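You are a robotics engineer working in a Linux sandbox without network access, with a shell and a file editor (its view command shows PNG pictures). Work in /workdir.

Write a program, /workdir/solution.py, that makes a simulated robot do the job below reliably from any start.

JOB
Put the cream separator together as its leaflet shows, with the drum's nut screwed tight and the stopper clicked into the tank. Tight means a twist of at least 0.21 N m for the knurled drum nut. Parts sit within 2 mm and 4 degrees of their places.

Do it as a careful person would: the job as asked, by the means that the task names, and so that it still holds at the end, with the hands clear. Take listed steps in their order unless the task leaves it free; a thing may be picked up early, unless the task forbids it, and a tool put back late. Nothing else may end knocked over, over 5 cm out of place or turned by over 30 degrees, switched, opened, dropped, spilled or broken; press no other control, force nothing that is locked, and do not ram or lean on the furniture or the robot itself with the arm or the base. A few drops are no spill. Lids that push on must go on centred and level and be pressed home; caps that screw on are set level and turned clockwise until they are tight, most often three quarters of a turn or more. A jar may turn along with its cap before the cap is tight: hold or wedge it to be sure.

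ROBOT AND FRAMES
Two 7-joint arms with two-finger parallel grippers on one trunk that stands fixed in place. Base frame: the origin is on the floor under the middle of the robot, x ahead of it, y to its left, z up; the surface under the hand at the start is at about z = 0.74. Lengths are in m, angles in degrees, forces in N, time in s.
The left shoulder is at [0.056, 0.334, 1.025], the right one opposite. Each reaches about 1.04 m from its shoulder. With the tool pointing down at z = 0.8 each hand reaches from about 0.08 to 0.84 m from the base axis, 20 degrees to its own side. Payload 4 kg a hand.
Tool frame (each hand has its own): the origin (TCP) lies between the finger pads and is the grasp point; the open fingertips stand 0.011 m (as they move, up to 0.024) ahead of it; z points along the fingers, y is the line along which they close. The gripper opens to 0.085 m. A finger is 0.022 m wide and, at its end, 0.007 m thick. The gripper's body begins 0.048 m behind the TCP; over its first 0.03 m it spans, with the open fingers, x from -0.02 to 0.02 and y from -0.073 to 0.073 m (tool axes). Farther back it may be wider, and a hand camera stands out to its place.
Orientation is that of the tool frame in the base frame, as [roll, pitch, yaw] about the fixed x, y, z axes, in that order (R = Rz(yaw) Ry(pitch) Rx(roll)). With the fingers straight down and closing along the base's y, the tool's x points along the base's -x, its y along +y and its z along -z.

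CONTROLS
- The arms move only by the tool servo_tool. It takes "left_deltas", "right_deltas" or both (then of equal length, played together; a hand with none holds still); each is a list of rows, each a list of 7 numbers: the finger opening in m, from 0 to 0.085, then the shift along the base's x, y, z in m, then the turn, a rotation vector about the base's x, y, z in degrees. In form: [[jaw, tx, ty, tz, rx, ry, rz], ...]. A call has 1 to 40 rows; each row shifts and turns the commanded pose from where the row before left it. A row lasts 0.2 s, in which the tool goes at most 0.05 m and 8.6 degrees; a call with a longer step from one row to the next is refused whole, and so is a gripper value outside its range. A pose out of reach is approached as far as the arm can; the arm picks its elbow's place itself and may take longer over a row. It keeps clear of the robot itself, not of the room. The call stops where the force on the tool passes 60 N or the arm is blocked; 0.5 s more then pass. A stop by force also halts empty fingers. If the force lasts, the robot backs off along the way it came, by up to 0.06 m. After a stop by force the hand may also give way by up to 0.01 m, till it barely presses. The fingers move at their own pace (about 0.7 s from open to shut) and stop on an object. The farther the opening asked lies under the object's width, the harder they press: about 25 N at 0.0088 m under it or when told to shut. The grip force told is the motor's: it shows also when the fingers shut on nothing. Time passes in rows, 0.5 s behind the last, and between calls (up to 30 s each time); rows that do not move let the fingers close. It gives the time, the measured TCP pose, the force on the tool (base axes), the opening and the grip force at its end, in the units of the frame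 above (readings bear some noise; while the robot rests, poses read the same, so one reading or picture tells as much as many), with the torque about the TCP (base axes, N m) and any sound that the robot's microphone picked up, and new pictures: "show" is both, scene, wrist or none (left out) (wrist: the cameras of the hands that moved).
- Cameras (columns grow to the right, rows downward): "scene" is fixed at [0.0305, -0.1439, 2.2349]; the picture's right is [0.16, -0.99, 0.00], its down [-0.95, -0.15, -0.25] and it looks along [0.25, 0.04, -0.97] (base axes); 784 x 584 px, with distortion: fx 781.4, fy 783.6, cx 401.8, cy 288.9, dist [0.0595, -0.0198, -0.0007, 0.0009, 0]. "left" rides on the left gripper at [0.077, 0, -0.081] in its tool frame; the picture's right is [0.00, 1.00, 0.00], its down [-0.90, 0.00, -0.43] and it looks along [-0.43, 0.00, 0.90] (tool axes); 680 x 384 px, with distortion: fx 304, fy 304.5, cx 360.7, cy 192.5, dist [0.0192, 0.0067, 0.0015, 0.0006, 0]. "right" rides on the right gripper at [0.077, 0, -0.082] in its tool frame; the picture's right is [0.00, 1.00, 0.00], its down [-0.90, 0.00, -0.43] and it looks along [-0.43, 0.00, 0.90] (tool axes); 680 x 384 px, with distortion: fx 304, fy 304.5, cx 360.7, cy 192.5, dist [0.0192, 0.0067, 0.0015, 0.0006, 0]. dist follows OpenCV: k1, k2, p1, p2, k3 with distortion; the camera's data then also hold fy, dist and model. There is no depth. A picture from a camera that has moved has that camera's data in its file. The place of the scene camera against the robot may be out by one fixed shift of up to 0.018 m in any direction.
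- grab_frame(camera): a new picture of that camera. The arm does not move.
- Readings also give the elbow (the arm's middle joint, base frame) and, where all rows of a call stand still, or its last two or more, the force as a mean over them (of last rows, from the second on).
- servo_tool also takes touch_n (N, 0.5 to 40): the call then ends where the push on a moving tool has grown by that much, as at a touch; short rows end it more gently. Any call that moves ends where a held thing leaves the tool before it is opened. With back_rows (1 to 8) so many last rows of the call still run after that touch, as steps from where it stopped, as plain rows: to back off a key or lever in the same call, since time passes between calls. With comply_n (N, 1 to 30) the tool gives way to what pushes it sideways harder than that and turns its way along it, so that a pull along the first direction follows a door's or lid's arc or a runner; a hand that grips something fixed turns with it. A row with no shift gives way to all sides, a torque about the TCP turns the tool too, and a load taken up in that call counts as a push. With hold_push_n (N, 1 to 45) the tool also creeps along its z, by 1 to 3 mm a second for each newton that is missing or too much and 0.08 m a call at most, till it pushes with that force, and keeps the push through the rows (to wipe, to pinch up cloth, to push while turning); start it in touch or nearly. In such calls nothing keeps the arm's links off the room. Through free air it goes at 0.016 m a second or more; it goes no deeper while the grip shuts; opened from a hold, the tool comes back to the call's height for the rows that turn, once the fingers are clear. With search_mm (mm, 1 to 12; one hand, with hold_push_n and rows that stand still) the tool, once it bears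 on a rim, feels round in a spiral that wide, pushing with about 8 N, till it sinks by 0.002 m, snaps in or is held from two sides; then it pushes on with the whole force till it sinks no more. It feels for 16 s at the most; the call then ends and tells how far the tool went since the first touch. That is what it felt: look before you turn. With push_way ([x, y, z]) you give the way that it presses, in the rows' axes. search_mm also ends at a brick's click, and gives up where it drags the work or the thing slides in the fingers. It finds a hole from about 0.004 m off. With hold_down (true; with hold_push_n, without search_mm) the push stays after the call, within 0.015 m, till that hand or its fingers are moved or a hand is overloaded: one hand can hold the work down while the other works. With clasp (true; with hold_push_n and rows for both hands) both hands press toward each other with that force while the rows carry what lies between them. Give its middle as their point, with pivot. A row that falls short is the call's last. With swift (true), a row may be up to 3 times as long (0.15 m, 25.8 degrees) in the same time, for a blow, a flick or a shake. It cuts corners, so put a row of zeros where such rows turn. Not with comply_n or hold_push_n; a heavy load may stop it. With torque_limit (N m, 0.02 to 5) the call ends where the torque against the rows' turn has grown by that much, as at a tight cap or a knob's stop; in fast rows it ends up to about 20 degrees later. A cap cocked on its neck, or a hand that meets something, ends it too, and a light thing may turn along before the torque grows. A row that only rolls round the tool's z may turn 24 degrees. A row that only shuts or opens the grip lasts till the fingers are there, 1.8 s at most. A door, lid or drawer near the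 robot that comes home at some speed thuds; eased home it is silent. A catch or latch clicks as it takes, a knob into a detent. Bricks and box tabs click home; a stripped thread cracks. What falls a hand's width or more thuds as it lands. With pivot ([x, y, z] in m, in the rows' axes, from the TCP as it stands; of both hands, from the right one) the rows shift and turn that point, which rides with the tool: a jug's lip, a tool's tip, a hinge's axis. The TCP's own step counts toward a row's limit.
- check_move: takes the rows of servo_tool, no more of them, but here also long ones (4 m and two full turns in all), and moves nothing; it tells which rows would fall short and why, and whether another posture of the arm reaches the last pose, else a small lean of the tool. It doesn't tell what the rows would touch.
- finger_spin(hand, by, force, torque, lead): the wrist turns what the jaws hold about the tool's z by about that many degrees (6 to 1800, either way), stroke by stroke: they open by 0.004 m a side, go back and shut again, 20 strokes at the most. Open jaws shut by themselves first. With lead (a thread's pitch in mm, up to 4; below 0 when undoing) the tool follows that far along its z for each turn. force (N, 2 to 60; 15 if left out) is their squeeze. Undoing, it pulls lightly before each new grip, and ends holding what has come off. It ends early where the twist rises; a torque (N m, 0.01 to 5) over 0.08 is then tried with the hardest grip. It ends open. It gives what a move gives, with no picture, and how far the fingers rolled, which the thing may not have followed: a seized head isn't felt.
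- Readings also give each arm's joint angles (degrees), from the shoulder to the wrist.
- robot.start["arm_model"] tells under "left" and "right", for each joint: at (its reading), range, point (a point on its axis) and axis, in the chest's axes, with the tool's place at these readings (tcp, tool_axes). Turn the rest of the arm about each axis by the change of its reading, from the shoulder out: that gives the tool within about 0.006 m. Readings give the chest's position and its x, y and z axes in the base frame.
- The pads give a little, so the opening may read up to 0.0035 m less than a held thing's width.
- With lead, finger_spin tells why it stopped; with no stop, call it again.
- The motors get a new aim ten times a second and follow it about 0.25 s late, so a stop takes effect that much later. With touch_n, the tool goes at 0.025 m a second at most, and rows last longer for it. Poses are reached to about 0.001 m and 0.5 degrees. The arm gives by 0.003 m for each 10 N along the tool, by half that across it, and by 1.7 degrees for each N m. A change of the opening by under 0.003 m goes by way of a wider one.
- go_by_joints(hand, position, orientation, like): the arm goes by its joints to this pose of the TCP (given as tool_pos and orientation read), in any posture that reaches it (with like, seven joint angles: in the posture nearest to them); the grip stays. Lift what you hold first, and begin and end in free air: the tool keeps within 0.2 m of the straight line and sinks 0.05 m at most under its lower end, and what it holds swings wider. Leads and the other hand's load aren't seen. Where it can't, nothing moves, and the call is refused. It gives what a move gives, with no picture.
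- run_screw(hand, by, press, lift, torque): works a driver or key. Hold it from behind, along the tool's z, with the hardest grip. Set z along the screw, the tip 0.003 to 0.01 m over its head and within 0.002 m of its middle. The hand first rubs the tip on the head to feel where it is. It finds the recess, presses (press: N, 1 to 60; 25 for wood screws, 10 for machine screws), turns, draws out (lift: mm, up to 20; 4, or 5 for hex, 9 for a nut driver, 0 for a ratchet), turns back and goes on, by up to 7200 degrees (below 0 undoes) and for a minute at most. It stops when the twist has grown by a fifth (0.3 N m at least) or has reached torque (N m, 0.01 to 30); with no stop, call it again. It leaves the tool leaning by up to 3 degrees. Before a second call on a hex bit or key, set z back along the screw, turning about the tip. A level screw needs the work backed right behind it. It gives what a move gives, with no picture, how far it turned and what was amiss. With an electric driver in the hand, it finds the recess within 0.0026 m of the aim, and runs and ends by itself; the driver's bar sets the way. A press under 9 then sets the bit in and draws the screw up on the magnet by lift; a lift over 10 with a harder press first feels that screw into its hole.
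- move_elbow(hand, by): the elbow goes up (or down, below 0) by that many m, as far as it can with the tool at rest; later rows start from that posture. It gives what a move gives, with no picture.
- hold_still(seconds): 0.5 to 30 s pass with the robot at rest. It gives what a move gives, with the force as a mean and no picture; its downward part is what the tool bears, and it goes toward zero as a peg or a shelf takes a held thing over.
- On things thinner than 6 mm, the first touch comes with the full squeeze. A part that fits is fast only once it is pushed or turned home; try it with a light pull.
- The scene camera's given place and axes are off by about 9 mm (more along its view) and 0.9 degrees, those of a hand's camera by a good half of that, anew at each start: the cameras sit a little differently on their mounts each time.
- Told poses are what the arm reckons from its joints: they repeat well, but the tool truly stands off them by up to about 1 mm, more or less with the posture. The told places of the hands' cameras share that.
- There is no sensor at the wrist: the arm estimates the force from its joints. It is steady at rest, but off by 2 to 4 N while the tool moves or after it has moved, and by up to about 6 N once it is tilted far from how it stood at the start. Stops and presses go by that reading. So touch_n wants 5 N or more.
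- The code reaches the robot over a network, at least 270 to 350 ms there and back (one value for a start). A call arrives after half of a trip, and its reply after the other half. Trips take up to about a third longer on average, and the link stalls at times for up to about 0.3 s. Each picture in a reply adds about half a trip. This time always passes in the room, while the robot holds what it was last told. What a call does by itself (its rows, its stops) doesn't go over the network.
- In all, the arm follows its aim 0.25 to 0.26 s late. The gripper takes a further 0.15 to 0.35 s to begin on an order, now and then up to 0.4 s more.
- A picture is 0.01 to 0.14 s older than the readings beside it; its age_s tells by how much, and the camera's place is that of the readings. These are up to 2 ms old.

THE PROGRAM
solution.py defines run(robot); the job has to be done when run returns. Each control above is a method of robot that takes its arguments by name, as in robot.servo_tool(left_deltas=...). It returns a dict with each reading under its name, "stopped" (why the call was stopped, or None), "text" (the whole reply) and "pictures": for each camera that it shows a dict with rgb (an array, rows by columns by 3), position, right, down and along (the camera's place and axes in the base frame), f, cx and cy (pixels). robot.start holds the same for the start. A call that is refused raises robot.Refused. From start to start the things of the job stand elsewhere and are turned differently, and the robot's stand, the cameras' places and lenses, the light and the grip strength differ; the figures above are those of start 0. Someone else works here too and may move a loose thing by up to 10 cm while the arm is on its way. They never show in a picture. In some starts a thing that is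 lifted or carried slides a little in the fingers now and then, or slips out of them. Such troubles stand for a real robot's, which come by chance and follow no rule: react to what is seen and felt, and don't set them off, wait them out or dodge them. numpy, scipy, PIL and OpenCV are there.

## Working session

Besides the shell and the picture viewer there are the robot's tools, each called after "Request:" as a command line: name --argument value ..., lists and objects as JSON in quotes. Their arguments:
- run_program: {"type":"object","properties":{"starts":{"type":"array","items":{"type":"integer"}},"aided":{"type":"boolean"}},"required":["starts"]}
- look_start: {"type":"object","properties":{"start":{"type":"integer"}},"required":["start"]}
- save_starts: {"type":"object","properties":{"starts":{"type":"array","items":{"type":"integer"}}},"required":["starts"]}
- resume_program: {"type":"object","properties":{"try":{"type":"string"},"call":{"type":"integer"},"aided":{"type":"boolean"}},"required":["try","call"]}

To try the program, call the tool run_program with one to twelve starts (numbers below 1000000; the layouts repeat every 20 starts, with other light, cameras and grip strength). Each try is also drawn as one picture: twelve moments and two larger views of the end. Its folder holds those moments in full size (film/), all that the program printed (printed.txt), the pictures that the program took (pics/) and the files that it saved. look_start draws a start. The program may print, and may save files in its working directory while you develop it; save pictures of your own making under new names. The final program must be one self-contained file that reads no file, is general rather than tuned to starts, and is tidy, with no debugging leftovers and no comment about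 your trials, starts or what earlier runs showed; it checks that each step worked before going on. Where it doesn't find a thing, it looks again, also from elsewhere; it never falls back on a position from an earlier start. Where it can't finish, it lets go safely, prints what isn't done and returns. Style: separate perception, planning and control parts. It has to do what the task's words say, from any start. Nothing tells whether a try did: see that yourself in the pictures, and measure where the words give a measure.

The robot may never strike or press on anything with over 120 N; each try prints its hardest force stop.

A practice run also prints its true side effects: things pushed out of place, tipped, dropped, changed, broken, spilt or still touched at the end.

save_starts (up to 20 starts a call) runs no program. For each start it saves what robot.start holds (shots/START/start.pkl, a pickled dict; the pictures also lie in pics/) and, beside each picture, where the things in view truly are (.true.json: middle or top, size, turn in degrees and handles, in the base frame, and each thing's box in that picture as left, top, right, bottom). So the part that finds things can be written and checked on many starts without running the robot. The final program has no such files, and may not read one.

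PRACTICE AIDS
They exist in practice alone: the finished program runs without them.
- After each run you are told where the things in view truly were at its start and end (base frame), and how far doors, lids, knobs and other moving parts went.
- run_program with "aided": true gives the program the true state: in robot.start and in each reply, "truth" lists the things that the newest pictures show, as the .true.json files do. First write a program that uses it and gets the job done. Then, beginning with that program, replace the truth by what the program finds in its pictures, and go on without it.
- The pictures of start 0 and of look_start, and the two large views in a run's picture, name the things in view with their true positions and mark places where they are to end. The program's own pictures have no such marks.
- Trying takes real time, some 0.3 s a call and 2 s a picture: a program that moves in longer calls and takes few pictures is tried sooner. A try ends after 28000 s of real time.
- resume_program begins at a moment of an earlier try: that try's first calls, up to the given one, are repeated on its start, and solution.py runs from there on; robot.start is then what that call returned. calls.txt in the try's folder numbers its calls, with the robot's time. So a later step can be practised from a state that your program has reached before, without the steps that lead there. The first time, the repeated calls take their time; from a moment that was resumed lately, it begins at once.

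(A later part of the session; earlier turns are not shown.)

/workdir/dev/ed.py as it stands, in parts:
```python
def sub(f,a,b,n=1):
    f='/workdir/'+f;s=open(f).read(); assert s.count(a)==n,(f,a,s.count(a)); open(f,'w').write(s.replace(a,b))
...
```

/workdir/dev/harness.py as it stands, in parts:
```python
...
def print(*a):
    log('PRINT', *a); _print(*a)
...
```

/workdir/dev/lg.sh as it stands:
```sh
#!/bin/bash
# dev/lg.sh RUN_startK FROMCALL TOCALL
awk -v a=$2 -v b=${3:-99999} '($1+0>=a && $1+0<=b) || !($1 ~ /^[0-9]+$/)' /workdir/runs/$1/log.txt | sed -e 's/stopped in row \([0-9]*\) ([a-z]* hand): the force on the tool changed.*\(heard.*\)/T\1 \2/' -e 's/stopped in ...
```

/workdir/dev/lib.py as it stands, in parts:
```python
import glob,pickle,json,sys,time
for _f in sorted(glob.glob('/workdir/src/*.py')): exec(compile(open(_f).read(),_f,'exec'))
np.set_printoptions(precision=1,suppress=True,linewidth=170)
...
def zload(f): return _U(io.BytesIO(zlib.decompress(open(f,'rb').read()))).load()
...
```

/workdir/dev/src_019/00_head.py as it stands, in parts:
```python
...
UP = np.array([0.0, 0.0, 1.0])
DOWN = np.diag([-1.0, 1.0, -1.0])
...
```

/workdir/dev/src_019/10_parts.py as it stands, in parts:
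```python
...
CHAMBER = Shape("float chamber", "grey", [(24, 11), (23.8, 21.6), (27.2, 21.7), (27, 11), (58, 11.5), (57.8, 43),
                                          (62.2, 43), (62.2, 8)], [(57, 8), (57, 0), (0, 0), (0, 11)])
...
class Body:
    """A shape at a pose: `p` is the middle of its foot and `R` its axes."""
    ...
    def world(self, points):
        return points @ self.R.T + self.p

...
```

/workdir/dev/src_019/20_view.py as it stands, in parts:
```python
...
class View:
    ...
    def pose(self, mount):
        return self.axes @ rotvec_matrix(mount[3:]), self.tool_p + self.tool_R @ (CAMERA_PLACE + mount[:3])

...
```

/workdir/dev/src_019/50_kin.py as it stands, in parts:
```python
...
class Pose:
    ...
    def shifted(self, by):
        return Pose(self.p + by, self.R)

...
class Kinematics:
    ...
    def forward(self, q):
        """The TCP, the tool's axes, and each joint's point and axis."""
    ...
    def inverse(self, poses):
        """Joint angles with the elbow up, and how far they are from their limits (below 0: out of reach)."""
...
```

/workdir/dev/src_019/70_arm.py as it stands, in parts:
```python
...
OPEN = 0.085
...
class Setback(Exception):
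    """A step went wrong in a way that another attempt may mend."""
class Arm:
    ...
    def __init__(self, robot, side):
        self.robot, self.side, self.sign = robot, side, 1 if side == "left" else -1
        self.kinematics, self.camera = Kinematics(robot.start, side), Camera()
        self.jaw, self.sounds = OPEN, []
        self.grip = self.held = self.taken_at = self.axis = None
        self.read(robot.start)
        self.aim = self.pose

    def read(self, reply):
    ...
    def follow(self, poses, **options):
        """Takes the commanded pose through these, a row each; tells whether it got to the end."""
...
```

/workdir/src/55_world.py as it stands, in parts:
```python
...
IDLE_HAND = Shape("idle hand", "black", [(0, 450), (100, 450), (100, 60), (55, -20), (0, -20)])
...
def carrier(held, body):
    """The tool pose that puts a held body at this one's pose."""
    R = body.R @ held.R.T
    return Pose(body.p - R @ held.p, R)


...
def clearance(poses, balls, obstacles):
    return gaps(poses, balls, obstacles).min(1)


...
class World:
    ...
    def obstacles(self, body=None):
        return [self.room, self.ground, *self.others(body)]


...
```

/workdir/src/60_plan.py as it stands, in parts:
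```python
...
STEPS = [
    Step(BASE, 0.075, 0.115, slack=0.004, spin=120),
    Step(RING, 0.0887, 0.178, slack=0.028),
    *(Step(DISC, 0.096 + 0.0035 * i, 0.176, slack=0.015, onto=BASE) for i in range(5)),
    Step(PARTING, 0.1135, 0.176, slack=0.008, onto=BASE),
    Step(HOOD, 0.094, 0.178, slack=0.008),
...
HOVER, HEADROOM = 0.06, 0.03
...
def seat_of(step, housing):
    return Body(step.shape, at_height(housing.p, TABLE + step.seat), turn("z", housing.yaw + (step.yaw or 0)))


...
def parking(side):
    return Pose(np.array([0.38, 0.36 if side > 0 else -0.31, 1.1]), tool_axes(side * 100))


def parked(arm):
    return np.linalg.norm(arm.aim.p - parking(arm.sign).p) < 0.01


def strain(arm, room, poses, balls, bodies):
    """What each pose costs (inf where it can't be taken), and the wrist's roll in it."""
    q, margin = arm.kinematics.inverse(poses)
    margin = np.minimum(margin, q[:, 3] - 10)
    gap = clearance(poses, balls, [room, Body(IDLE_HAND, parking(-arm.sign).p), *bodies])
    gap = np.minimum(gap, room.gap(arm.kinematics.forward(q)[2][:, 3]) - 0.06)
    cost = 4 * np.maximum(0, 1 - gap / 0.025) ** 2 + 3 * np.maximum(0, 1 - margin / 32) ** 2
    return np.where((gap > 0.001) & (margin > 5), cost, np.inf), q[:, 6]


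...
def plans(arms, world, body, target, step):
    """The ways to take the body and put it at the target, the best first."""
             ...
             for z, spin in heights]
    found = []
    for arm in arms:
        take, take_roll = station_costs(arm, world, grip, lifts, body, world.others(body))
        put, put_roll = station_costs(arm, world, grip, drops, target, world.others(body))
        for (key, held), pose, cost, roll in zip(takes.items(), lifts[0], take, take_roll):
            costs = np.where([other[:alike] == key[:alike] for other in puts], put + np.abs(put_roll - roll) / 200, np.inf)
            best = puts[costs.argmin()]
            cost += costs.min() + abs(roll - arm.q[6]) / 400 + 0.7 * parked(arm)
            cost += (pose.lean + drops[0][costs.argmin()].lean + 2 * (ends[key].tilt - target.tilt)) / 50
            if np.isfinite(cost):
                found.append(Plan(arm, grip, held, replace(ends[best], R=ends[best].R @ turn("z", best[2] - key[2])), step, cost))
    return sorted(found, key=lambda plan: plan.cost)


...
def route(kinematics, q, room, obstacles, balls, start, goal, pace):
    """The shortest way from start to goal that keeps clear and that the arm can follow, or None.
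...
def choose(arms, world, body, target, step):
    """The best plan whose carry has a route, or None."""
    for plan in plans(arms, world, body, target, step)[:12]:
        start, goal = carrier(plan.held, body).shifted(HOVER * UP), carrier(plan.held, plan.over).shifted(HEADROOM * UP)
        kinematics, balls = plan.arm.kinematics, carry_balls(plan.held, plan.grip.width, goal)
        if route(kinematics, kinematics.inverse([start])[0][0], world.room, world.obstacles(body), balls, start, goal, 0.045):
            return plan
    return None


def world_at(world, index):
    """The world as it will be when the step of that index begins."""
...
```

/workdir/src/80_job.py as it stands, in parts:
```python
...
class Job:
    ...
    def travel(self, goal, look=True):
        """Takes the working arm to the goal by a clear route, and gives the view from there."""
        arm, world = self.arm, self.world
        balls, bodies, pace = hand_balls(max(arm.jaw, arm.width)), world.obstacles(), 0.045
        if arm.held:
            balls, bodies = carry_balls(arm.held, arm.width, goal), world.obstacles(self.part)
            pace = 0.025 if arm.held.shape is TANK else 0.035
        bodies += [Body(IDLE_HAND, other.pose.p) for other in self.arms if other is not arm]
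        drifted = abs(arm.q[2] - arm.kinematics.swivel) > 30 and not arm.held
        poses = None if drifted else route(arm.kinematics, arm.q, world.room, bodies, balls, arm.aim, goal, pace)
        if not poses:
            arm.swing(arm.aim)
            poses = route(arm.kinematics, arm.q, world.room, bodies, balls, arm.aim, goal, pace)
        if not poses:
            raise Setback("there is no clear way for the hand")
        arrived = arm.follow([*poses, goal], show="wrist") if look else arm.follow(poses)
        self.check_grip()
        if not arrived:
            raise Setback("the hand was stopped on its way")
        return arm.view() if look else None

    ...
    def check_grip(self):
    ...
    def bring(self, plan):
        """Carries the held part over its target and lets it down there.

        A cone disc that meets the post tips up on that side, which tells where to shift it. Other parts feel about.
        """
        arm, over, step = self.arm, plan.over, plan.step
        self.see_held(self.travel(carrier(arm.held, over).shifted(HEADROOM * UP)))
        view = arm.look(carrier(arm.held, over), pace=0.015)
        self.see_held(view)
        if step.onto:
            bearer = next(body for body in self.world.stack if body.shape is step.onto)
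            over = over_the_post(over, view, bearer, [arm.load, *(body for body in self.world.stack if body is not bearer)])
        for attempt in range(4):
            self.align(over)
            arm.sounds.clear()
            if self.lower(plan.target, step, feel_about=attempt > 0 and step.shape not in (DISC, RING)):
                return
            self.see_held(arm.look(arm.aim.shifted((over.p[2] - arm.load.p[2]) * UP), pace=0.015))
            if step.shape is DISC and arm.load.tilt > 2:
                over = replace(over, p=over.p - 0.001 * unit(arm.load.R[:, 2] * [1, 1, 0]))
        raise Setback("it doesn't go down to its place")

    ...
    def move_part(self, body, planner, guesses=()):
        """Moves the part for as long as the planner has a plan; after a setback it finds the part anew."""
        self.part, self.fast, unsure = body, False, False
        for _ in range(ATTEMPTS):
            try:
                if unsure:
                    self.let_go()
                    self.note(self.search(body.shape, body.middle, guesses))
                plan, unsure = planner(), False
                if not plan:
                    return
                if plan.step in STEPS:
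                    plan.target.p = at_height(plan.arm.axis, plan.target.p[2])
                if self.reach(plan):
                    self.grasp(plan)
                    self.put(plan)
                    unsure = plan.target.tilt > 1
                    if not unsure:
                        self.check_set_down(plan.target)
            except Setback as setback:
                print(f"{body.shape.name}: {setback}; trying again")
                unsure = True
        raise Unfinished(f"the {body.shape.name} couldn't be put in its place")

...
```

```bash
cd /workdir; W=200 dev/lg.sh 022_start90 36 125; sed -n 50,56p runs/022_start90/calls.txt | cut -c1-300; sed -n 92,96p runs/022_start90/calls.txt | cut -c1-400
```

```text
 40 157 jaw 0 w4.4 [637.9 -41.7 786.4] f [0.1 1.5 1.2]
 41 160 find_held v25 yellow spout [682.7 -80.8 801.5] tilt0.3 yaw19.6 m0.75 err[-0.1 0.3 1. ] ttilt0 yerr-0.4 dhand[-0. 0.3 -0.2] w4.4
 42 170 find_held v26 yellow spout [483.3 11.6 949.3] tilt0.2 yaw-135.5 m0.77 err[ 0.2 -0.6 0.8] ttilt1 yerr-0.5 dhand[ 0. 0.3 -0.1] w4.4
 43 173 find_held v27 yellow spout [483.3 10.2 919.6] tilt0.1 yaw-135.1 m0.78 err[0.2 0.1 1.1] ttilt0 yerr-0.1 dhand[ 0. 0.1 -0.2] w4.4
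 47 182 left [542. -4.8 909.1] w4.4 T22
 47 182 lower True from [-0.1 -0.9 55.2] to [ 0.2 -0.5 0.4] q3 35
 48 184 jaw 20 w20.0 [542.1 -4.7 909.1] f [-1.3 2.4 0.9]
 49 186 find_set_down v28 yellow spout [484.8 10.4 863.3] tilt0.2 yaw-134.3 m0.80 err[ 0.2 -0.1 0.8] ttilt0 yerr-0.3 d[ 0.4 -0.2 0.3] ok
 50 189 go_by_joints left {} [542.7 -5.2 969. ] w20.0 
 52 195 find_set_down v28,29,30 yellow spout [484.7 10.5 863. ] tilt0.2 yaw-134.2 m0.80 err[ 0.1 -0. 0.5] ttilt0 yerr-0.2 d[ 0.3 -0. 0. ] ok
 52 195 === STEP 12 float chamber cpu68
 52 195 choose float chamber left cost1.2 lean-25 yaw165>195 to[484. 10.4 901. ] tt0
 53 200 go_by_joints left {} [ 476.3 16.8 1028. ] w85.1 
 53 200 PRINT float chamber: there is no clear way for the hand; trying again
 54 203 jaw 20 w20.4 [ 476.4 16.9 1027.7] f [ 0.2 -1.2 2.3]
 58 219 find_fallen v31,32,33 float chamber [ 329.4 -406.2 739.6] tilt0.5 yaw137.5 m0.83 err[ 0.3 -1.1 0.1] ttilt0 cpu75
 60 228 go_by_joints left {} [ 299.1 -323.7 913.4] w85.1 
 62 235 measure v34,35 float chamber [ 328.9 -406.9 740.1] tilt0.4 m0.75 err[-0.1 -1.7 0.6] ttilt0 bot739.6794085798526
 62 235 choose float chamber left cost1.0 lean-25 yaw165>195 to[484. 10.4 901. ] tt0
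 63 238 refind v36 float chamber [ 328.5 -406.8 740.3] tilt0.4 m0.75 err[-0.5 -1.7 0.8] ttilt0 d[-0.4 0.1 0.2]
 71 251 jaw 0 w5.6 [ 339.5 -347.7 782. ] f [-0.1 -1.5 -1. ]
 72 253 find_held v37 float chamber [ 327.7 -406.9 802.5] tilt0.9 m0.69 err[-0.5 -0.6 1. ] ttilt1 dhand[-0.1 0. -2.4] w5.6
 73 257 go_by_joints left {} [ 339.3 -346.8 842.1] w5.6 
 73 257 PRINT float chamber: there is no clear way for the hand; trying again
 75 264 left [ 339. -347.4 782.1] w5.6 T19
 76 266 jaw 20 w20.0 [ 339. -347.4 782. ] f [0.6 0.7 0.5]
 80 279 find_fallen v38,39 float chamber [ 328.4 -406.1 739.4] tilt0.4 m0.83 err[ 0.3 -0.9 -0.1] ttilt0 cpu83
 83 291 measure v40,41,42 float chamber [ 328. -405.2 740.4] tilt0.1 m0.84 err[-0. -0.2 0.9] ttilt0 bot740.2645996006758
 83 291 choose float chamber left cost1.2 lean-25 yaw180>195 to[484. 10.4 901. ] tt0
 84 294 go_by_joints left {} [ 297.8 -323.3 913.1] w85.1 
 84 294 PRINT float chamber: there is no clear way for the hand; trying again
 85 296 jaw 20 w20.0 [ 297.8 -323.3 913.1] f [ 0.8 -0.5 0.8]
 89 306 find_fallen v43,44 float chamber [ 328.4 -405.5 739.5] tilt0.1 yaw-170.1 m0.83 err[ 0.4 -0.5 -0. ] ttilt0 cpu88
 92 322 measure v45,46,47 float chamber [ 328.5 -405.5 740.3] tilt0.3 m0.85 err[ 0.5 -0.5 0.8] ttilt0 bot739.9948479637897
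 92 322 choose float chamber left cost1.3 lean-25 yaw165>195 to[484. 10.4 901. ] tt0
 93 327 go_by_joints left {} [ 297.6 -323.4 913.5] w85.1 
 94 329 PRINT float chamber: the hand was stopped on its way; trying again
 95 330 jaw 20 w20.0 [ 208.2 -331.2 926.1] f [-1.4 0.2 -1.4]
 99 343 find_fallen v48,49,50 float chamber [ 328.6 -405.8 739.8] tilt0.6 yaw137.5 m0.84 err[ 0.5 -0.7 0.3] ttilt0 cpu94
102 359 measure v51,52 float chamber [ 328.2 -405.8 740.4] tilt0.4 m0.82 err[ 0.1 -0.7 0.9] ttilt0 bot740.0372496975866
102 359 choose float chamber left cost1.2 lean25 yaw0>15 to[484. 10.4 901. ] tt0
103 363 PRINT float chamber: the hand was stopped on its way; trying again
104 364 jaw 20 w20.4 [ 160.8 -302.4 923.5] f [ 1.4 1.4 -1.7]
108 377 find_fallen v53,54,55 float chamber [ 328.7 -406.3 739.3] tilt0.7 yaw137.5 m0.80 err[ 0.6 -1.1 -0.2] ttilt0 cpu100
114 396 go_by_joints right {} [ 313.5 -402.3 935.8] w85.1 
116 403 measure v56,57,58,59 float chamber [ 327.6 -405.1 740.7] tilt0.2 m0.82 err[-0.3 -0.1 1.2] ttilt0 bot740.4915908038997
116 403 choose float chamber right cost0.9 lean0 yaw-90>-15 to[484. 10.4 901. ] tt0
117 410 refind v60 float chamber [ 327.8 -404.7 740.6] tilt0.2 m0.82 err[-0.1 0.3 1.1] ttilt0 d[ 0.1 0.4 -0.1]
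123 420 jaw 0 w4.8 [ 387.8 -404.5 784.3] f [ 0.7 -2.4 -0.5]
124 422 find_held v61 float chamber [ 328.5 -404.7 799.9] tilt0.3 m0.78 err[-0.4 0.3 0.4] ttilt0 dhand[0.3 0.5 0.2] w4.8
125 428 find_held v62 float chamber [483.3 10.5 957.3] tilt0.2 yaw75.0 m0.72 err[-0.7 0.5 -0.2] ttilt0 dhand[-0. 0.1 0. ] w4.8
50 189.2 s go_by_joints
51 191.3 s servo_tool
52 194.9 s servo_tool
53 200.4 s go_by_joints
54 203.3 s servo_tool
55 205.2 s servo_tool
56 210.7 s servo_tool
92 321.6 s servo_tool
93 327.4 s go_by_joints
94 328.9 s servo_tool
95 330.2 s servo_tool
96 331.9 s servo_tool
```

```bash
cd /workdir; export OMP_NUM_THREADS=1 OPENBLAS_NUM_THREADS=1; cat > dev/t42.py <<'E'
exec(open('/workdir/dev/lib.py').read())
job=zload('/workdir/runs/022_start90/state12.z')[0];w=job.world
b=next(x for x in w.loose if x.shape is CHAMBER);st=STEPS[12]
for a in job.arms: print(a.side,a.q,a.pose.p*1000,a.kinematics.low,a.kinematics.high,a.kinematics.shoulder, a.kinematics.points[0])
P=plans(job.arms,w,b,seat_of(st,w.stack[0]),st)
for p in P[:10]:
    g=carrier(p.held,b);q,m=p.arm.kinematics.inverse([g,g.shifted(HOVER*UP)])
    print(p.arm.side,'%.2f'%p.cost,g.p*1000,'lean%.0f'%g.lean,q[0],m,p.arm.kinematics.forward(q)[2][0,[3,5]]*1000)
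E
python dev/t42.py; cat runs/022_start90/printed.txt | cut -c1-200 | head -20
```

```text
left [ 25.   27.8 -19.6  75.4  10.   73.4 -29.6] [ 476.1   16.6 1027.8] [-175. -126. -175.    2. -175. -117. -175.] [175. 126. 175. 145. 175. 117. 175.] [0.1 0.3 1. ] [0.1 0.3 0.9]
right [37.7  0.2 34.8 96.4 -0.2 83.5 77.1] [ 379.6 -308.6 1100.3] [-175. -126. -175.    2. -175. -117. -175.] [175. 126. 175. 145. 175. 117. 175.] [ 0.1 -0.3  1. ] [ 0.1 -0.3  0.9]
left 1.15 [ 338.1 -346.   782.9] lean25 [ 76.6  64.5   0.   52.3  27.4  53.9 -76.1] [50.3 48.1] [[ 153.2  -37.9 1205.7]
 [ 212.  -312.1 1063.5]]
left 1.22 [ 322.4 -345.4  782.9] lean25 [ 78.9  69.4   0.   41.   26.8  66.9 -88.9] [39.  36.2] [[ 141.1  -54.9 1173. ]
 [ 191.8 -345.4 1063.5]]
left 1.37 [ 338.1 -346.   782.9] lean25 [ 76.6  64.6   0.   52.3  27.4  53.9 103.9] [50.3 48. ] [[ 153.1  -37.9 1205.6]
 [ 211.9 -312.2 1063.5]]
left 1.37 [ 322.4 -345.4  782.9] lean25 [78.9 69.4  0.  40.9 26.8 66.9 91.1] [38.9 36.2] [[ 141.1  -55.  1172.9]
 [ 191.8 -345.5 1063.5]]
right 1.44 [ 387.9 -405.4  784. ] lean0 [  1.6  32.   20.  127.2 -25.8  24.6 129.3] [17.8 20.9] [[ 284.8 -329.  1380.6]
 [ 387.8 -405.5 1093.5]]
right 1.58 [ 385.8 -389.9  784. ] lean0 [  4.2  31.7  20.  128.2 -26.2  24.  142.2] [16.8 20. ] [[ 282.5 -319.  1381.9]
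 [ 385.8 -390.  1093.5]]
left 1.60 [ 320.4 -345.4  782.4] lean35 [ 82.9  70.1   0.   44.8  38.6  65.9 -99.4] [42.8 41.2] [[ 114.1  -61.5 1168.2]
 [ 143.1 -345.4 1036.1]]
left 1.61 [ 336.2 -345.5  782.4] lean35 [ 80.4  63.8   0.   60.   43.6  49.2 -92.7] [58.  56.8] [[ 127.8  -40.8 1210.9]
 [ 164.9 -299.6 1036.1]]
left 1.63 [ 268.  -413.7  782.4] lean35 [74.  58.6  0.  72.7 -2.4 13.6  3.1] [67.4 69.6] [[ 163.7  -13.6 1243.8]
 [ 222.3 -242.2 1036. ]]
left 1.63 [ 351.4 -349.7  782.4] lean35 [ 76.8  60.    0.   69.4  47.4  34.6 -82.9] [66.  66.3] [[ 148.4  -22.9 1235.5]
 [ 197.9 -261.  1036.1]]
float chamber: there is no clear way for the hand; trying again
float chamber: there is no clear way for the hand; trying again
float chamber: there is no clear way for the hand; trying again
float chamber: the hand was stopped on its way; trying again
float chamber: the hand was stopped on its way; trying again
STOPPED probed
Traceback (most recent call last):
  File "solution.py", line 2073, in run
    _run2(robot); raise RuntimeError('experiment only')
                  ^^^^^^^^^^^^^^^^^^^^^^^^^^^^^^^^^^^^^
RuntimeError: experiment only
```

View /workdir/runs/022_start90/film.png

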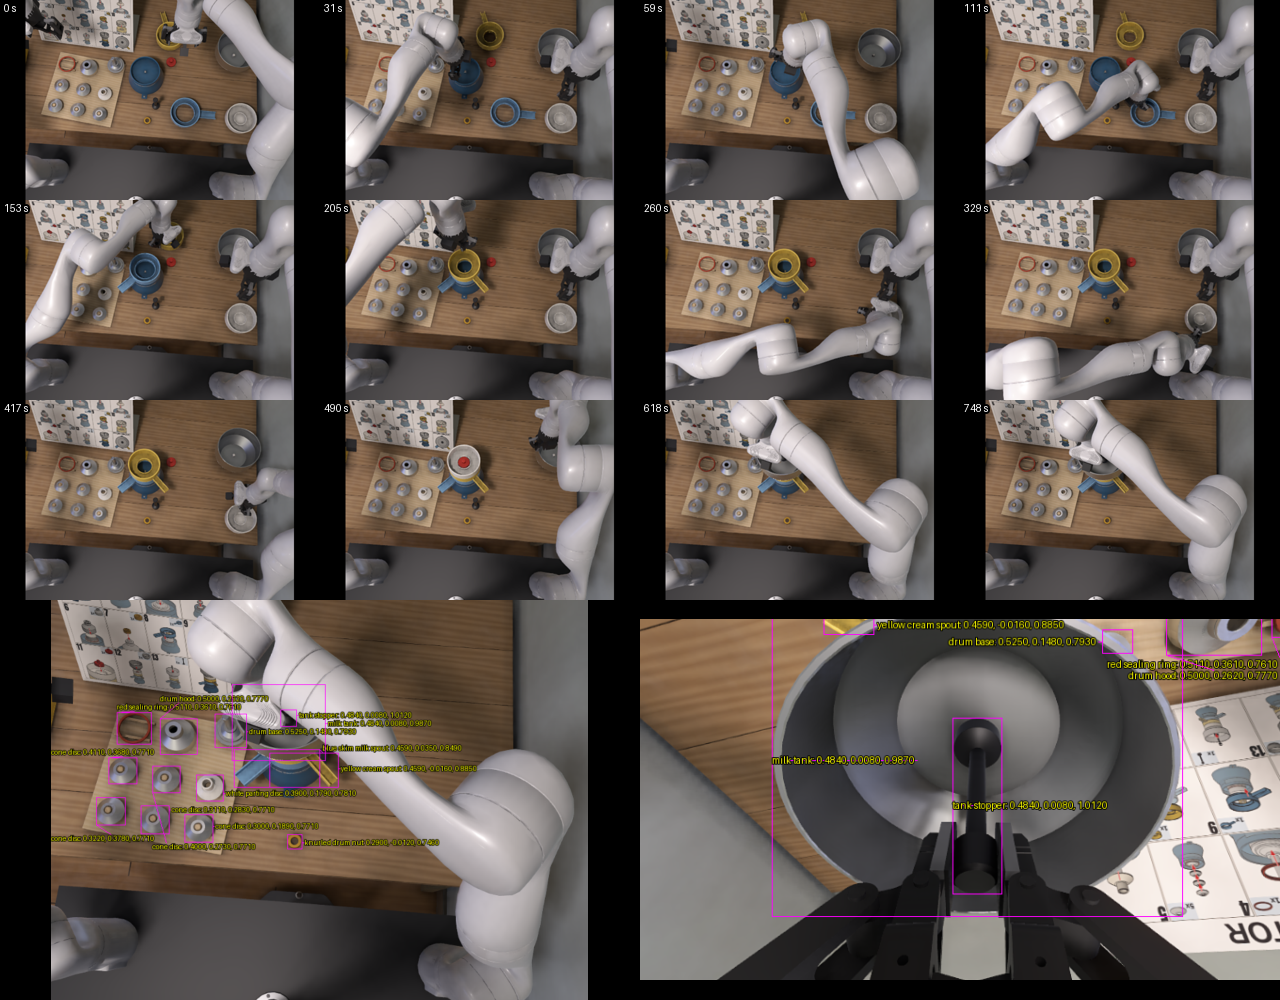

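```bash
cd /workdir; for r in runs/021_start* runs/022_start*; do echo "== $r $(grep -m1 aim_lugs $r/log.txt | cut -c19-70)"; grep -h "find_set_down.*\(milk tank\)" $r/log.txt | cut -c24-150;  grep -h "choose milk tank" $r/log.txt | tail -1 | cut -c10-100; done
```

```text
== runs/021_start100  housing [484.2 -39.1 740. ] tilt0.0 yaw-0.2 m0.75 
 v101 milk tank [483.7 -39.9 936.9] tilt0.1 yaw44.8 m0.78  d[-0.4 -0.8 -0.1] ok
 choose milk tank right cost0.1 lean-0 yaw75>120 to[484.2 -39.1 937. ] tt0
== runs/021_start101  housing [634.3   9.8 740. ] tilt0.0 yaw0.0 m0.73 
 v105 milk tank [635.    9.6 937.4] tilt0.4 yaw45.0 m0.73  d[0.3 0.3 0.4] ok
 choose milk tank right cost0.7 lean-0 yaw75>120 to[634.3   9.8 937. ] tt0
== runs/021_start102  housing [533.3 -89.4 740. ] tilt0.0 yaw0.0 m0.71 
 v125 milk tank [533.3 -89.5 937.1] tilt0.1 yaw45.0 m0.75  d[ 0.4 -0.4  0.1] ok
 choose milk tank right cost0.0 lean0 yaw270>-45 to[533.3 -89.4 937. ] tt0
== runs/021_start103  housing [634.   10.4 740. ] tilt0.0 yaw-0.2 m0.77 
 v105 milk tank [634.8  10.8 937.1] tilt0.2 yaw14.8 m0.78  d[0.6 0.5 0.1] ok
 choose milk tank right cost0.7 lean-15 yaw225>240 to[634.   10.4 937. ] tt0
== runs/021_start104  housing [483.3 -39.7 740. ] tilt0.0 yaw0.0 m0.78 
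 v93 milk tank [483.1 -39.1 936.8] tilt0.1 yaw60.0 m0.77  d[-0.2  0.5 -0.2] ok
 choose milk tank right cost0.7 lean0 yaw225>-75 to[483.3 -39.7 937. ] tt0
== runs/021_start105  housing [583.5  10.5 740. ] tilt0.0 yaw-0.1 m0.75 
 v95 milk tank [582.5  10.2 937.3] tilt0.1 yaw44.9 m0.76  d[-0.8 -0.2  0.3] ok
 choose milk tank right cost0.3 lean0 yaw240>-75 to[583.5  10.5 937. ] tt0
== runs/021_start106  housing [533.7  10.6 740. ] tilt0.0 yaw0.0 m0.78 
 v99 milk tank [534.1  10.5 937. ] tilt0.1 yaw45.0 m0.77  d[ 0.4 -0.1 -0. ] ok
 choose milk tank right cost0.2 lean-0 yaw60>105 to[533.7  10.6 937. ] tt0
== runs/021_start107  housing [584.6 -40.  740. ] tilt0.0 yaw0.1 m0.73 
 v107 milk tank [585.2 -40.7 937.4] tilt0.5 yaw45.1 m0.74  d[ 1.  -1.2  0.4] ok
 choose milk tank right cost0.1 lean0 yaw45>90 to[584.6 -40.  937. ] tt0
== runs/022_start88  housing [633.7 -39.5 740. ] tilt0.0 yaw-0.0 m0.74 
 v47 milk tank [634.3 -40.  937.1] tilt0.1 yaw45.0 m0.75 err[0.2 0.  0.1] ttilt0 d[ 0.5 -0.2  0.1] ok
 choose milk tank right cost0.3 lean-0 yaw60>105 to[633.7 -39.5 937. ] tt0
== runs/022_start89  housing [633.6  10.6 740. ] tilt0.0 yaw-0.1 m0.75 
 v51 milk tank [634.9  11.3 937.3] tilt0.2 yaw44.9 m0.76 err[-0.2  1.3  0.3] ttilt0 d[1.1 0.4 0.3] ok
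 choose milk tank right cost0.6 lean0 yaw75>120 to[633.6  10.6 937. ] tt0
== runs/022_start90  housing [484.   10.4 740. ] tilt0.0 yaw0.2 m0.77 
 v74 milk tank [483.5   9.9 937.2] tilt0.1 yaw60.2 m0.76 err[-0.6 -0.   0.2] ttilt0 d[-0.1 -0.3  0.2] ok
 choose milk tank right cost0.2 lean-0 yaw195>255 to[484.   10.4 937. ] tt0
== runs/022_start91  housing [534.2  10.5 740. ] tilt0.0 yaw-0.1 m0.72 
 v52 milk tank [534.4  10.3 937.2] tilt0.1 yaw44.9 m0.75 err[0.4 0.4 0.2] ttilt0 d[ 0.7 -0.   0.2] ok
 choose milk tank right cost0.2 lean0 yaw225>270 to[534.2  10.5 937. ] tt0
== runs/022_start92  housing [484.4   9.9 740. ] tilt0.0 yaw-0.1 m0.68 
 v52 milk tank [485.3  10.1 937.1] tilt0.1 yaw29.9 m0.79 err[1.1 0.1 0.1] ttilt0 d[ 0.2 -0.2  0.1] ok
 choose milk tank right cost0.0 lean0 yaw-60>-30 to[484.4   9.9 937. ] tt0
== runs/022_start93  housing [583.8  10.3 740. ] tilt0.0 yaw-0.1 m0.75 
 v45 milk tank [584.1  11.  937.1] tilt0.3 yaw44.9 m0.74 err[ 1.  -0.2  0.1] ttilt0 d[-0.2  0.7  0.1] ok
 choose milk tank right cost0.3 lean0 yaw240>-75 to[583.8  10.3 937. ] tt0
== runs/022_start94  housing [484.4   9.9 740. ] tilt0.0 yaw-0.1 m0.77 
 v43 milk tank [485.7  10.9 937.3] tilt0.3 yaw29.9 m0.71 err[ 0.5 -0.1  0.3] ttilt0 d[1.4 1.  0.3] ok
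 choose milk tank right cost0.7 lean-0 yaw255>-75 to[484.4   9.9 937. ] tt0
== runs/022_start95  housing [533.8  10.7 740. ] tilt0.0 yaw-0.0 m0.76 
 v45 milk tank [532.8  10.  937. ] tilt0.1 yaw45.0 m0.75 err[-0.3  1.   0. ] ttilt0 d[-0.9 -0.3  0. ] ok
 choose milk tank right cost0.1 lean0 yaw-75>-30 to[533.8  10.7 937. ] tt0
```

```bash
cd /workdir; export OMP_NUM_THREADS=1 OPENBLAS_NUM_THREADS=1; cp -r src dev/src_022; cat dev/ed.py; cat > /tmp/e1.py <<'E'
exec(open('/workdir/dev/ed.py').read())
sub('80_job','feel_about=attempt > 0 and','feel_about=attempt > 1 and')
sub('60_plan','''def strain(arm, room, poses, balls, bodies):
    """What each pose costs (inf where it can't be taken), and the wrist's roll in it."""
    q, margin = arm.kinematics.inverse(poses)
    margin = np.minimum(margin, q[:, 3] - 10)
    gap = clearance(poses, balls, [room, Body(IDLE_HAND, parking(-arm.sign).p), *bodies])
    gap = np.minimum(gap, room.gap(arm.kinematics.forward(q)[2][:, 3]) - 0.06)
    cost = 4 * np.maximum(0, 1 - gap / 0.025) ** 2 + 3 * np.maximum(0, 1 - margin / 32) ** 2
    return np.where((gap > 0.001) & (margin > 5), cost, np.inf), q[:, 6]
''','''def other_arm(arm):
    """What the other arm takes up while it is parked: a column over its hand, and one nearer to its shoulder."""
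    hand = parking(-arm.sign).p
    return [Body(IDLE_HAND, hand), Body(IDLE_HAND, np.array([0.2, hand[1], hand[2] - 0.1]))]


def strain(arm, room, poses, balls, bodies):
    """What each pose costs (inf where it can't be taken), and the wrist's roll in it."""
    q, margin = arm.kinematics.inverse(poses)
    margin = np.minimum(margin, q[:, 3] - 10)
    gap = clearance(poses, balls, [room, *other_arm(arm), *bodies])
    gap = np.minimum(gap, room.gap(arm.kinematics.forward(q)[2][:, 3]) - 0.06)
    across = np.array([-arm.sign * pose.p[1] for pose in poses])
    cost = 4 * np.maximum(0, 1 - gap / 0.025) ** 2 + 3 * np.maximum(0, 1 - margin / 32) ** 2
    cost += np.maximum(0, across / 0.1 - 1.7) ** 2
    return np.where((gap > 0.001) & (margin > 5), cost, np.inf), q[:, 6]
''')
sub('60_plan','''        if route(kinematics, kinematics.inverse([start])[0][0], world.room, world.obstacles(body), balls, start, goal, 0.045):
''','''        obstacles = world.obstacles(body) + other_arm(plan.arm)
        if route(kinematics, kinematics.inverse([start])[0][0], world.room, obstacles, balls, start, goal, 0.045):
''')
sub('60_plan','+ 0.7 * parked(arm)','+ 0.7 * parked(arm) + 0.6 * arm.balks')
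sub('70_arm','self.jaw, self.sounds = OPEN, []','self.jaw, self.sounds, self.balks = OPEN, [], 0')
sub('80_job','''        bodies += [Body(IDLE_HAND, other.pose.p) for other in self.arms if other is not arm]
''','''        bodies += other_arm(arm)
''')
sub('80_job','''        if not poses:
            raise Setback("there is no clear way for the hand")
        arrived = arm.follow([*poses, goal], show="wrist") if look else arm.follow(poses)
        self.check_grip()
        if not arrived:
            raise Setback("the hand was stopped on its way")
''','''        arrived = poses and (arm.follow([*poses, goal], show="wrist") if look else arm.follow(poses))
        self.check_grip()
        if not arrived:
            arm.balks += 1
            raise Setback("the hand was stopped on its way" if poses else "there is no clear way for the hand")
''')
sub('80_job','''        self.part, self.fast, unsure = body, False, False
''','''        self.part, self.fast, unsure = body, False, False
        for arm in self.arms:
            arm.balks = 0
''')
E
python /tmp/e1.py; ls -d runs/01[5-9]_start*/state00.z runs/02*_start*/state00.z runs/022_start*/state10.z | tr '\n' ' '
```

```text
def sub(f,a,b,n=1):
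    f='/workdir/'+f;s=open(f).read(); assert s.count(a)==n,(f,a,s.count(a)); open(f,'w').write(s.replace(a,b))
def cut(f,a,b,new):
    """replace from the start of a up to the start of b (None: end)"""
    f='/workdir/'+f;s=open(f).read();i=s.index(a);j=len(s) if b is None else s.index(b,i+1);open(f,'w').write(s[:i]+new+s[j:])
runs/015_start46/state00.z runs/015_start48/state00.z runs/016_start16/state00.z runs/016_start18/state00.z runs/016_start19/state00.z runs/016_start40/state00.z runs/016_start41/state00.z runs/016_start42/state00.z runs/016_start43/state00.z runs/018_start68/state00.z runs/018_start69/state00.z runs/018_start70/state00.z runs/018_start71/state00.z runs/018_start72/state00.z runs/018_start73/state00.z runs/018_start74/state00.z runs/018_start75/state00.z runs/019_start80/state00.z runs/019_start82/state00.z runs/019_start84/state00.z runs/019_start86/state00.z runs/021_start100/state00.z runs/021_start101/state00.z runs/021_start102/state00.z runs/021_start103/state00.z runs/021_start104/state00.z runs/021_start105/state00.z runs/021_start106/state00.z runs/021_start107/state00.z runs/022_start88/state10.z runs/022_start89/state10.z runs/022_start90/state10.z runs/022_start91/state10.z runs/022_start92/state10.z runs/022_start93/state10.z runs/022_start94/state10.z runs/022_start95/state10.z Traceback (most recent call last):
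  File "/tmp/e1.py", line 2, in <module>
    sub('80_job','feel_about=attempt > 0 and','feel_about=attempt > 1 and')
    ~~~^^^^^^^^^^^^^^^^^^^^^^^^^^^^^^^^^^^^^^^^^^^^^^^^^^^^^^^^^^^^^^^^^^^^
  File "<string>", line 2, in sub
FileNotFoundError: [Errno 2] No such file or directory: '/workdir/80_job'
```

```bash
cd /workdir; export OMP_NUM_THREADS=1 OPENBLAS_NUM_THREADS=1; sed -i "s/sub('\([0-9]*_[a-z]*\)'/sub('src\/\1.py'/" /tmp/e1.py; python /tmp/e1.py; cat > dev/t40.py <<'E'
# planner costs over whole job from logged start states
import sys,glob
src=sys.argv[1]
exec(open('/workdir/dev/lib.py').read().replace('/workdir/src/','/workdir/'+src+'/'))
F=[f'021_start{i}/state00' for i in range(100,108)]+[f'018_start{i}/state00' for i in range(68,76)]+[f'016_start{i}/state00' for i in (16,18,19)]
for f in F:
    job=zload('/workdir/runs/'+f+'.z')[0];w0=job.world;o=[];t=time.time()
    for a in job.arms: a.balks=0
    cur=job.arms[0]
    for i,st in enumerate(STEPS):
        for a in job.arms: a.aim=parking(a.sign) if a is not cur else Pose(np.array([.5,0,1.]),DOWN)
        w=world_at(w0,i);b=next(x for x in w.loose if x.shape is st.shape);p=choose(job.arms,w,b,seat_of(st,w.stack[0]),st)
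        if p: cur=p.arm
        if i>=9 or not p or p.cost>2.5: o.append('%s%s%.1f(%.0f)'%(st.shape.name[:2] if i<9 else '',p.arm.side[0].upper(),p.cost,100*carrier(p.held,b).p[1]) if p else 'X')
    print(f.split('/')[-2],(w0.stack[0].p[:2]*1000).round(),*o,'%.0fs'%(time.time()-t),flush=True)
E
(python dev/t40.py dev/src_022 > v/a.txt 2>&1 &  python dev/t40.py src > v/b.txt 2>&1; wait); paste -d'\n' v/a.txt v/b.txt
```

```text
021_start100 [484. -39.] R0.1(3) R1.4(-23) R0.3(-22) R0.1(-46) R0.3(-5) R0.0(-36) R0.6(-15) 23s
021_start100 [484. -39.] L0.3(3) L1.5(-16) L0.5(-16) R0.8(-46) R0.3(-5) R0.0(-36) R0.6(-15) 23s
021_start101 [634.  10.] L0.6(7) L1.1(-8) X L1.0(-28) R1.4(-12) R0.6(-32) R1.0(-33) 34s
021_start101 [634.  10.] L0.6(7) L1.1(-8) X R1.1(-26) R0.7(-12) R0.6(-32) R1.0(-33) 37s
021_start102 [533. -89.] L0.4(-2) R1.8(-29) R0.1(-32) R0.0(-48) R0.6(-12) R0.0(-43) R4.1(-13) 25s
021_start102 [533. -89.] L0.4(-2) R1.8(-29) R0.1(-32) R0.0(-48) R0.6(-12) R0.0(-43) R4.1(-13) 25s
021_start103 [634.  10.] L0.6(-5) L1.4(-18) L0.5(-13) R1.1(-35) R0.6(1) R0.7(-15) R1.1(-35) 58s
021_start103 [634.  10.] L0.6(-5) L1.4(-18) L0.5(-13) R1.1(-35) R0.6(1) R0.7(-15) R1.1(-35) 59s
021_start104 [483. -40.] R0.0(1) R1.0(-18) R0.7(-13) R1.7(-39) R1.0(-8) R0.0(-38) R1.1(-17) 17s
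021_start104 [483. -40.] L0.3(1) L1.4(-18) R1.4(-13) R1.7(-39) R1.0(-8) R0.0(-38) R1.1(-17) 19s
021_start105 [583.  10.] L0.3(1) L1.1(-15) L0.5(-18) R1.0(-34) R0.6(-16) R0.2(-34) R0.9(-5) 16s
021_start105 [583.  10.] L0.3(1) L1.1(-15) L0.5(-18) R1.0(-34) R0.6(-16) R0.2(-34) R0.9(-5) 17s
021_start106 [534.  11.] L0.5(5) L1.0(-8) R1.6(-6) R0.4(-39) X R0.0(-36) R0.7(-25) 18s
021_start106 [534.  11.] L0.5(5) L1.0(-8) R1.6(-6) R0.4(-39) X R0.0(-36) R0.7(-25) 21s
021_start107 [585. -40.] R1.1(-9) R0.8(-17) R1.0(-17) R0.1(-39) R0.2(-0) R0.1(-37) R0.7(-26) 26s
021_start107 [585. -40.] R1.1(-9) R0.8(-17) R1.0(-17) R0.1(-39) R0.2(-0) R0.1(-37) R0.7(-26) 25s
018_start68 [634. -40.] R0.8(-4) R0.8(-25) R1.0(-14) R0.1(-41) R1.1(-18) R0.3(-38) R0.8(-33) 24s
018_start68 [634. -40.] R0.8(-4) R0.8(-25) R1.0(-14) R0.1(-41) R1.1(-18) R0.3(-38) R0.8(-33) 26s
018_start69 [635.  10.] L0.8(11) L1.0(-13) X R1.1(-30) R0.6(2) R0.6(-34) R1.2(-43) 28s
018_start69 [635.  10.] L0.8(11) L1.0(-13) X R1.1(-30) R0.6(2) R0.6(-34) R1.2(-43) 32s
018_start70 [484.  11.] L0.8(-1) L1.0(-13) L1.1(-6) L1.1(-34) L0.2(-10) R0.7(-33) R1.0(-4) 24s
018_start70 [484.  11.] L0.8(-1) L1.0(-13) L1.1(-6) R1.4(-40) R0.4(-10) R0.0(-33) R1.0(-4) 18s
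018_start71 [534.  10.] L1.4(-5) L0.9(-11) L0.3(-11) R1.0(-39) R0.1(-4) R0.1(-32) R0.7(-20) 15s
018_start71 [534.  10.] L1.4(-5) L0.9(-11) L0.3(-11) R1.0(-39) R0.1(-4) R0.1(-32) R0.7(-20) 17s
018_start72 [484.  11.] R0.8(7) R1.1(-12) R0.5(-16) R0.3(-41) R0.0(10) R0.0(-19) R0.7(-40) 25s
018_start72 [484.  11.] R0.8(7) R1.1(-12) R0.5(-16) R0.3(-41) R0.0(10) R0.0(-19) R0.7(-40) 25s
018_start73 [584.  10.] L0.3(8) L0.4(-18) L1.8(-2) R0.9(-36) R0.4(1) R0.2(-35) R0.9(-3) 20s
018_start73 [584.  10.] L0.3(8) L0.4(-18) L1.8(-2) R0.9(-36) R0.4(1) R0.2(-35) R0.9(-3) 18s
018_start74 [484.  10.] L0.4(8) L0.2(-17) L0.5(-14) L1.1(-35) L0.0(-1) R0.7(-16) R0.7(-41) 26s
018_start74 [484.  10.] L0.4(8) L0.8(-16) L0.5(-14) R1.8(-41) R0.0(-1) R0.0(-16) R0.7(-41) 27s
018_start75 [534.  10.] L2.3(-7) L0.2(-10) R1.6(-21) R0.7(-34) R0.8(8) R0.1(-38) R0.7(-32) 21s
018_start75 [534.  10.] L2.3(-7) L0.2(-10) R1.6(-21) R0.7(-34) R0.8(8) R0.1(-38) R0.7(-32) 26s
Traceback (most recent call last):
Traceback (most recent call last):
  File "/workdir/dev/t40.py", line 11, in <module>
  File "/workdir/dev/t40.py", line 11, in <module>
    for a in job.arms: a.aim=parking(a.sign) if a is not cur else Pose(np.array([.5,0,1.]),DOWN)
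AttributeError: 'Arm' object has no attribute 'sign'
AttributeError: 'Arm' object has no attribute 'sign'
```

```bash
cd /workdir; grep -c "=== STEP" runs/0*/log.txt | awk -F: '{split($1,a,"/");split(a[2],b,"_");n[b[1]]+=$2} END{for(k in n) printf "%s:%d ",k,n[k]}'; echo; grep -H "LOST\|has slid" runs/0{15,16,17,18,21,22}*/log.txt | cut -c6-170
```

```text
020:0 011:0 021:128 012:0 022:48 015:8 016:84 017:0 008:0 018:120 009:0 019:59 010:0 
016_start16/log.txt:136   395 LOST w52.1 [536.2   7.8 925.1] chest axes: [[1.0, 0.0, 0.0], [0.0, 1.0, 0.0], [0.0, 0.0, 1.0]]
016_start18/log.txt:374  1284 LOST w0.0 [ 310.1 -157.6  851.1] stopped in row 7 (left hand): the held thing left the tool; the commanded pose is now the measured one
016_start18/log.txt:457  1464 LOST w0.0 [ 480.5 -280.1  991.8] stopped in row 9 (right hand): the held thing left the tool; the commanded pose is now the measured on
016_start19/log.txt:189   511 LOST w0.0 [258.4  26.7 825.8] stopped in row 1 (left hand): the held thing left the tool; the commanded pose is now the measured one
016_start19/log.txt:272   907 LOST w19.2 [501.   16.  994.1] chest axes: [[1.0, 0.0001, 0.0005], [-0.0001, 1.0, 0.0002], [-0.0005, -0.0002, 1.0]]
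018_start71/log.txt:167   432 LOST w3.1 [457.  -45.5 825.8] chest axes: [[1.0, 0.0, 0.0], [0.0, 1.0, 0.0], [0.0, 0.0, 1.0]]
018_start71/log.txt:168   434 LOST w0.0 [457.  -45.6 825.6] stopped in row 1 (left hand): the held thing left the tool; the commanded pose is now the measured one
018_start72/log.txt:244   806 LOST w0.0 [285.8  97.4 839. ] stopped in row 7 (right hand): the held thing left the tool; the commanded pose is now the measured one
021_start102/log.txt:278   914 LOST w0.0 [ 472.8 -275.6  988.3] stopped in row 11 (right hand): the held thing left the tool; the commanded pose is now the measured 
022_start92/log.txt: 27   124 PRINT blue spout: it has slid in the fingers; trying again
```

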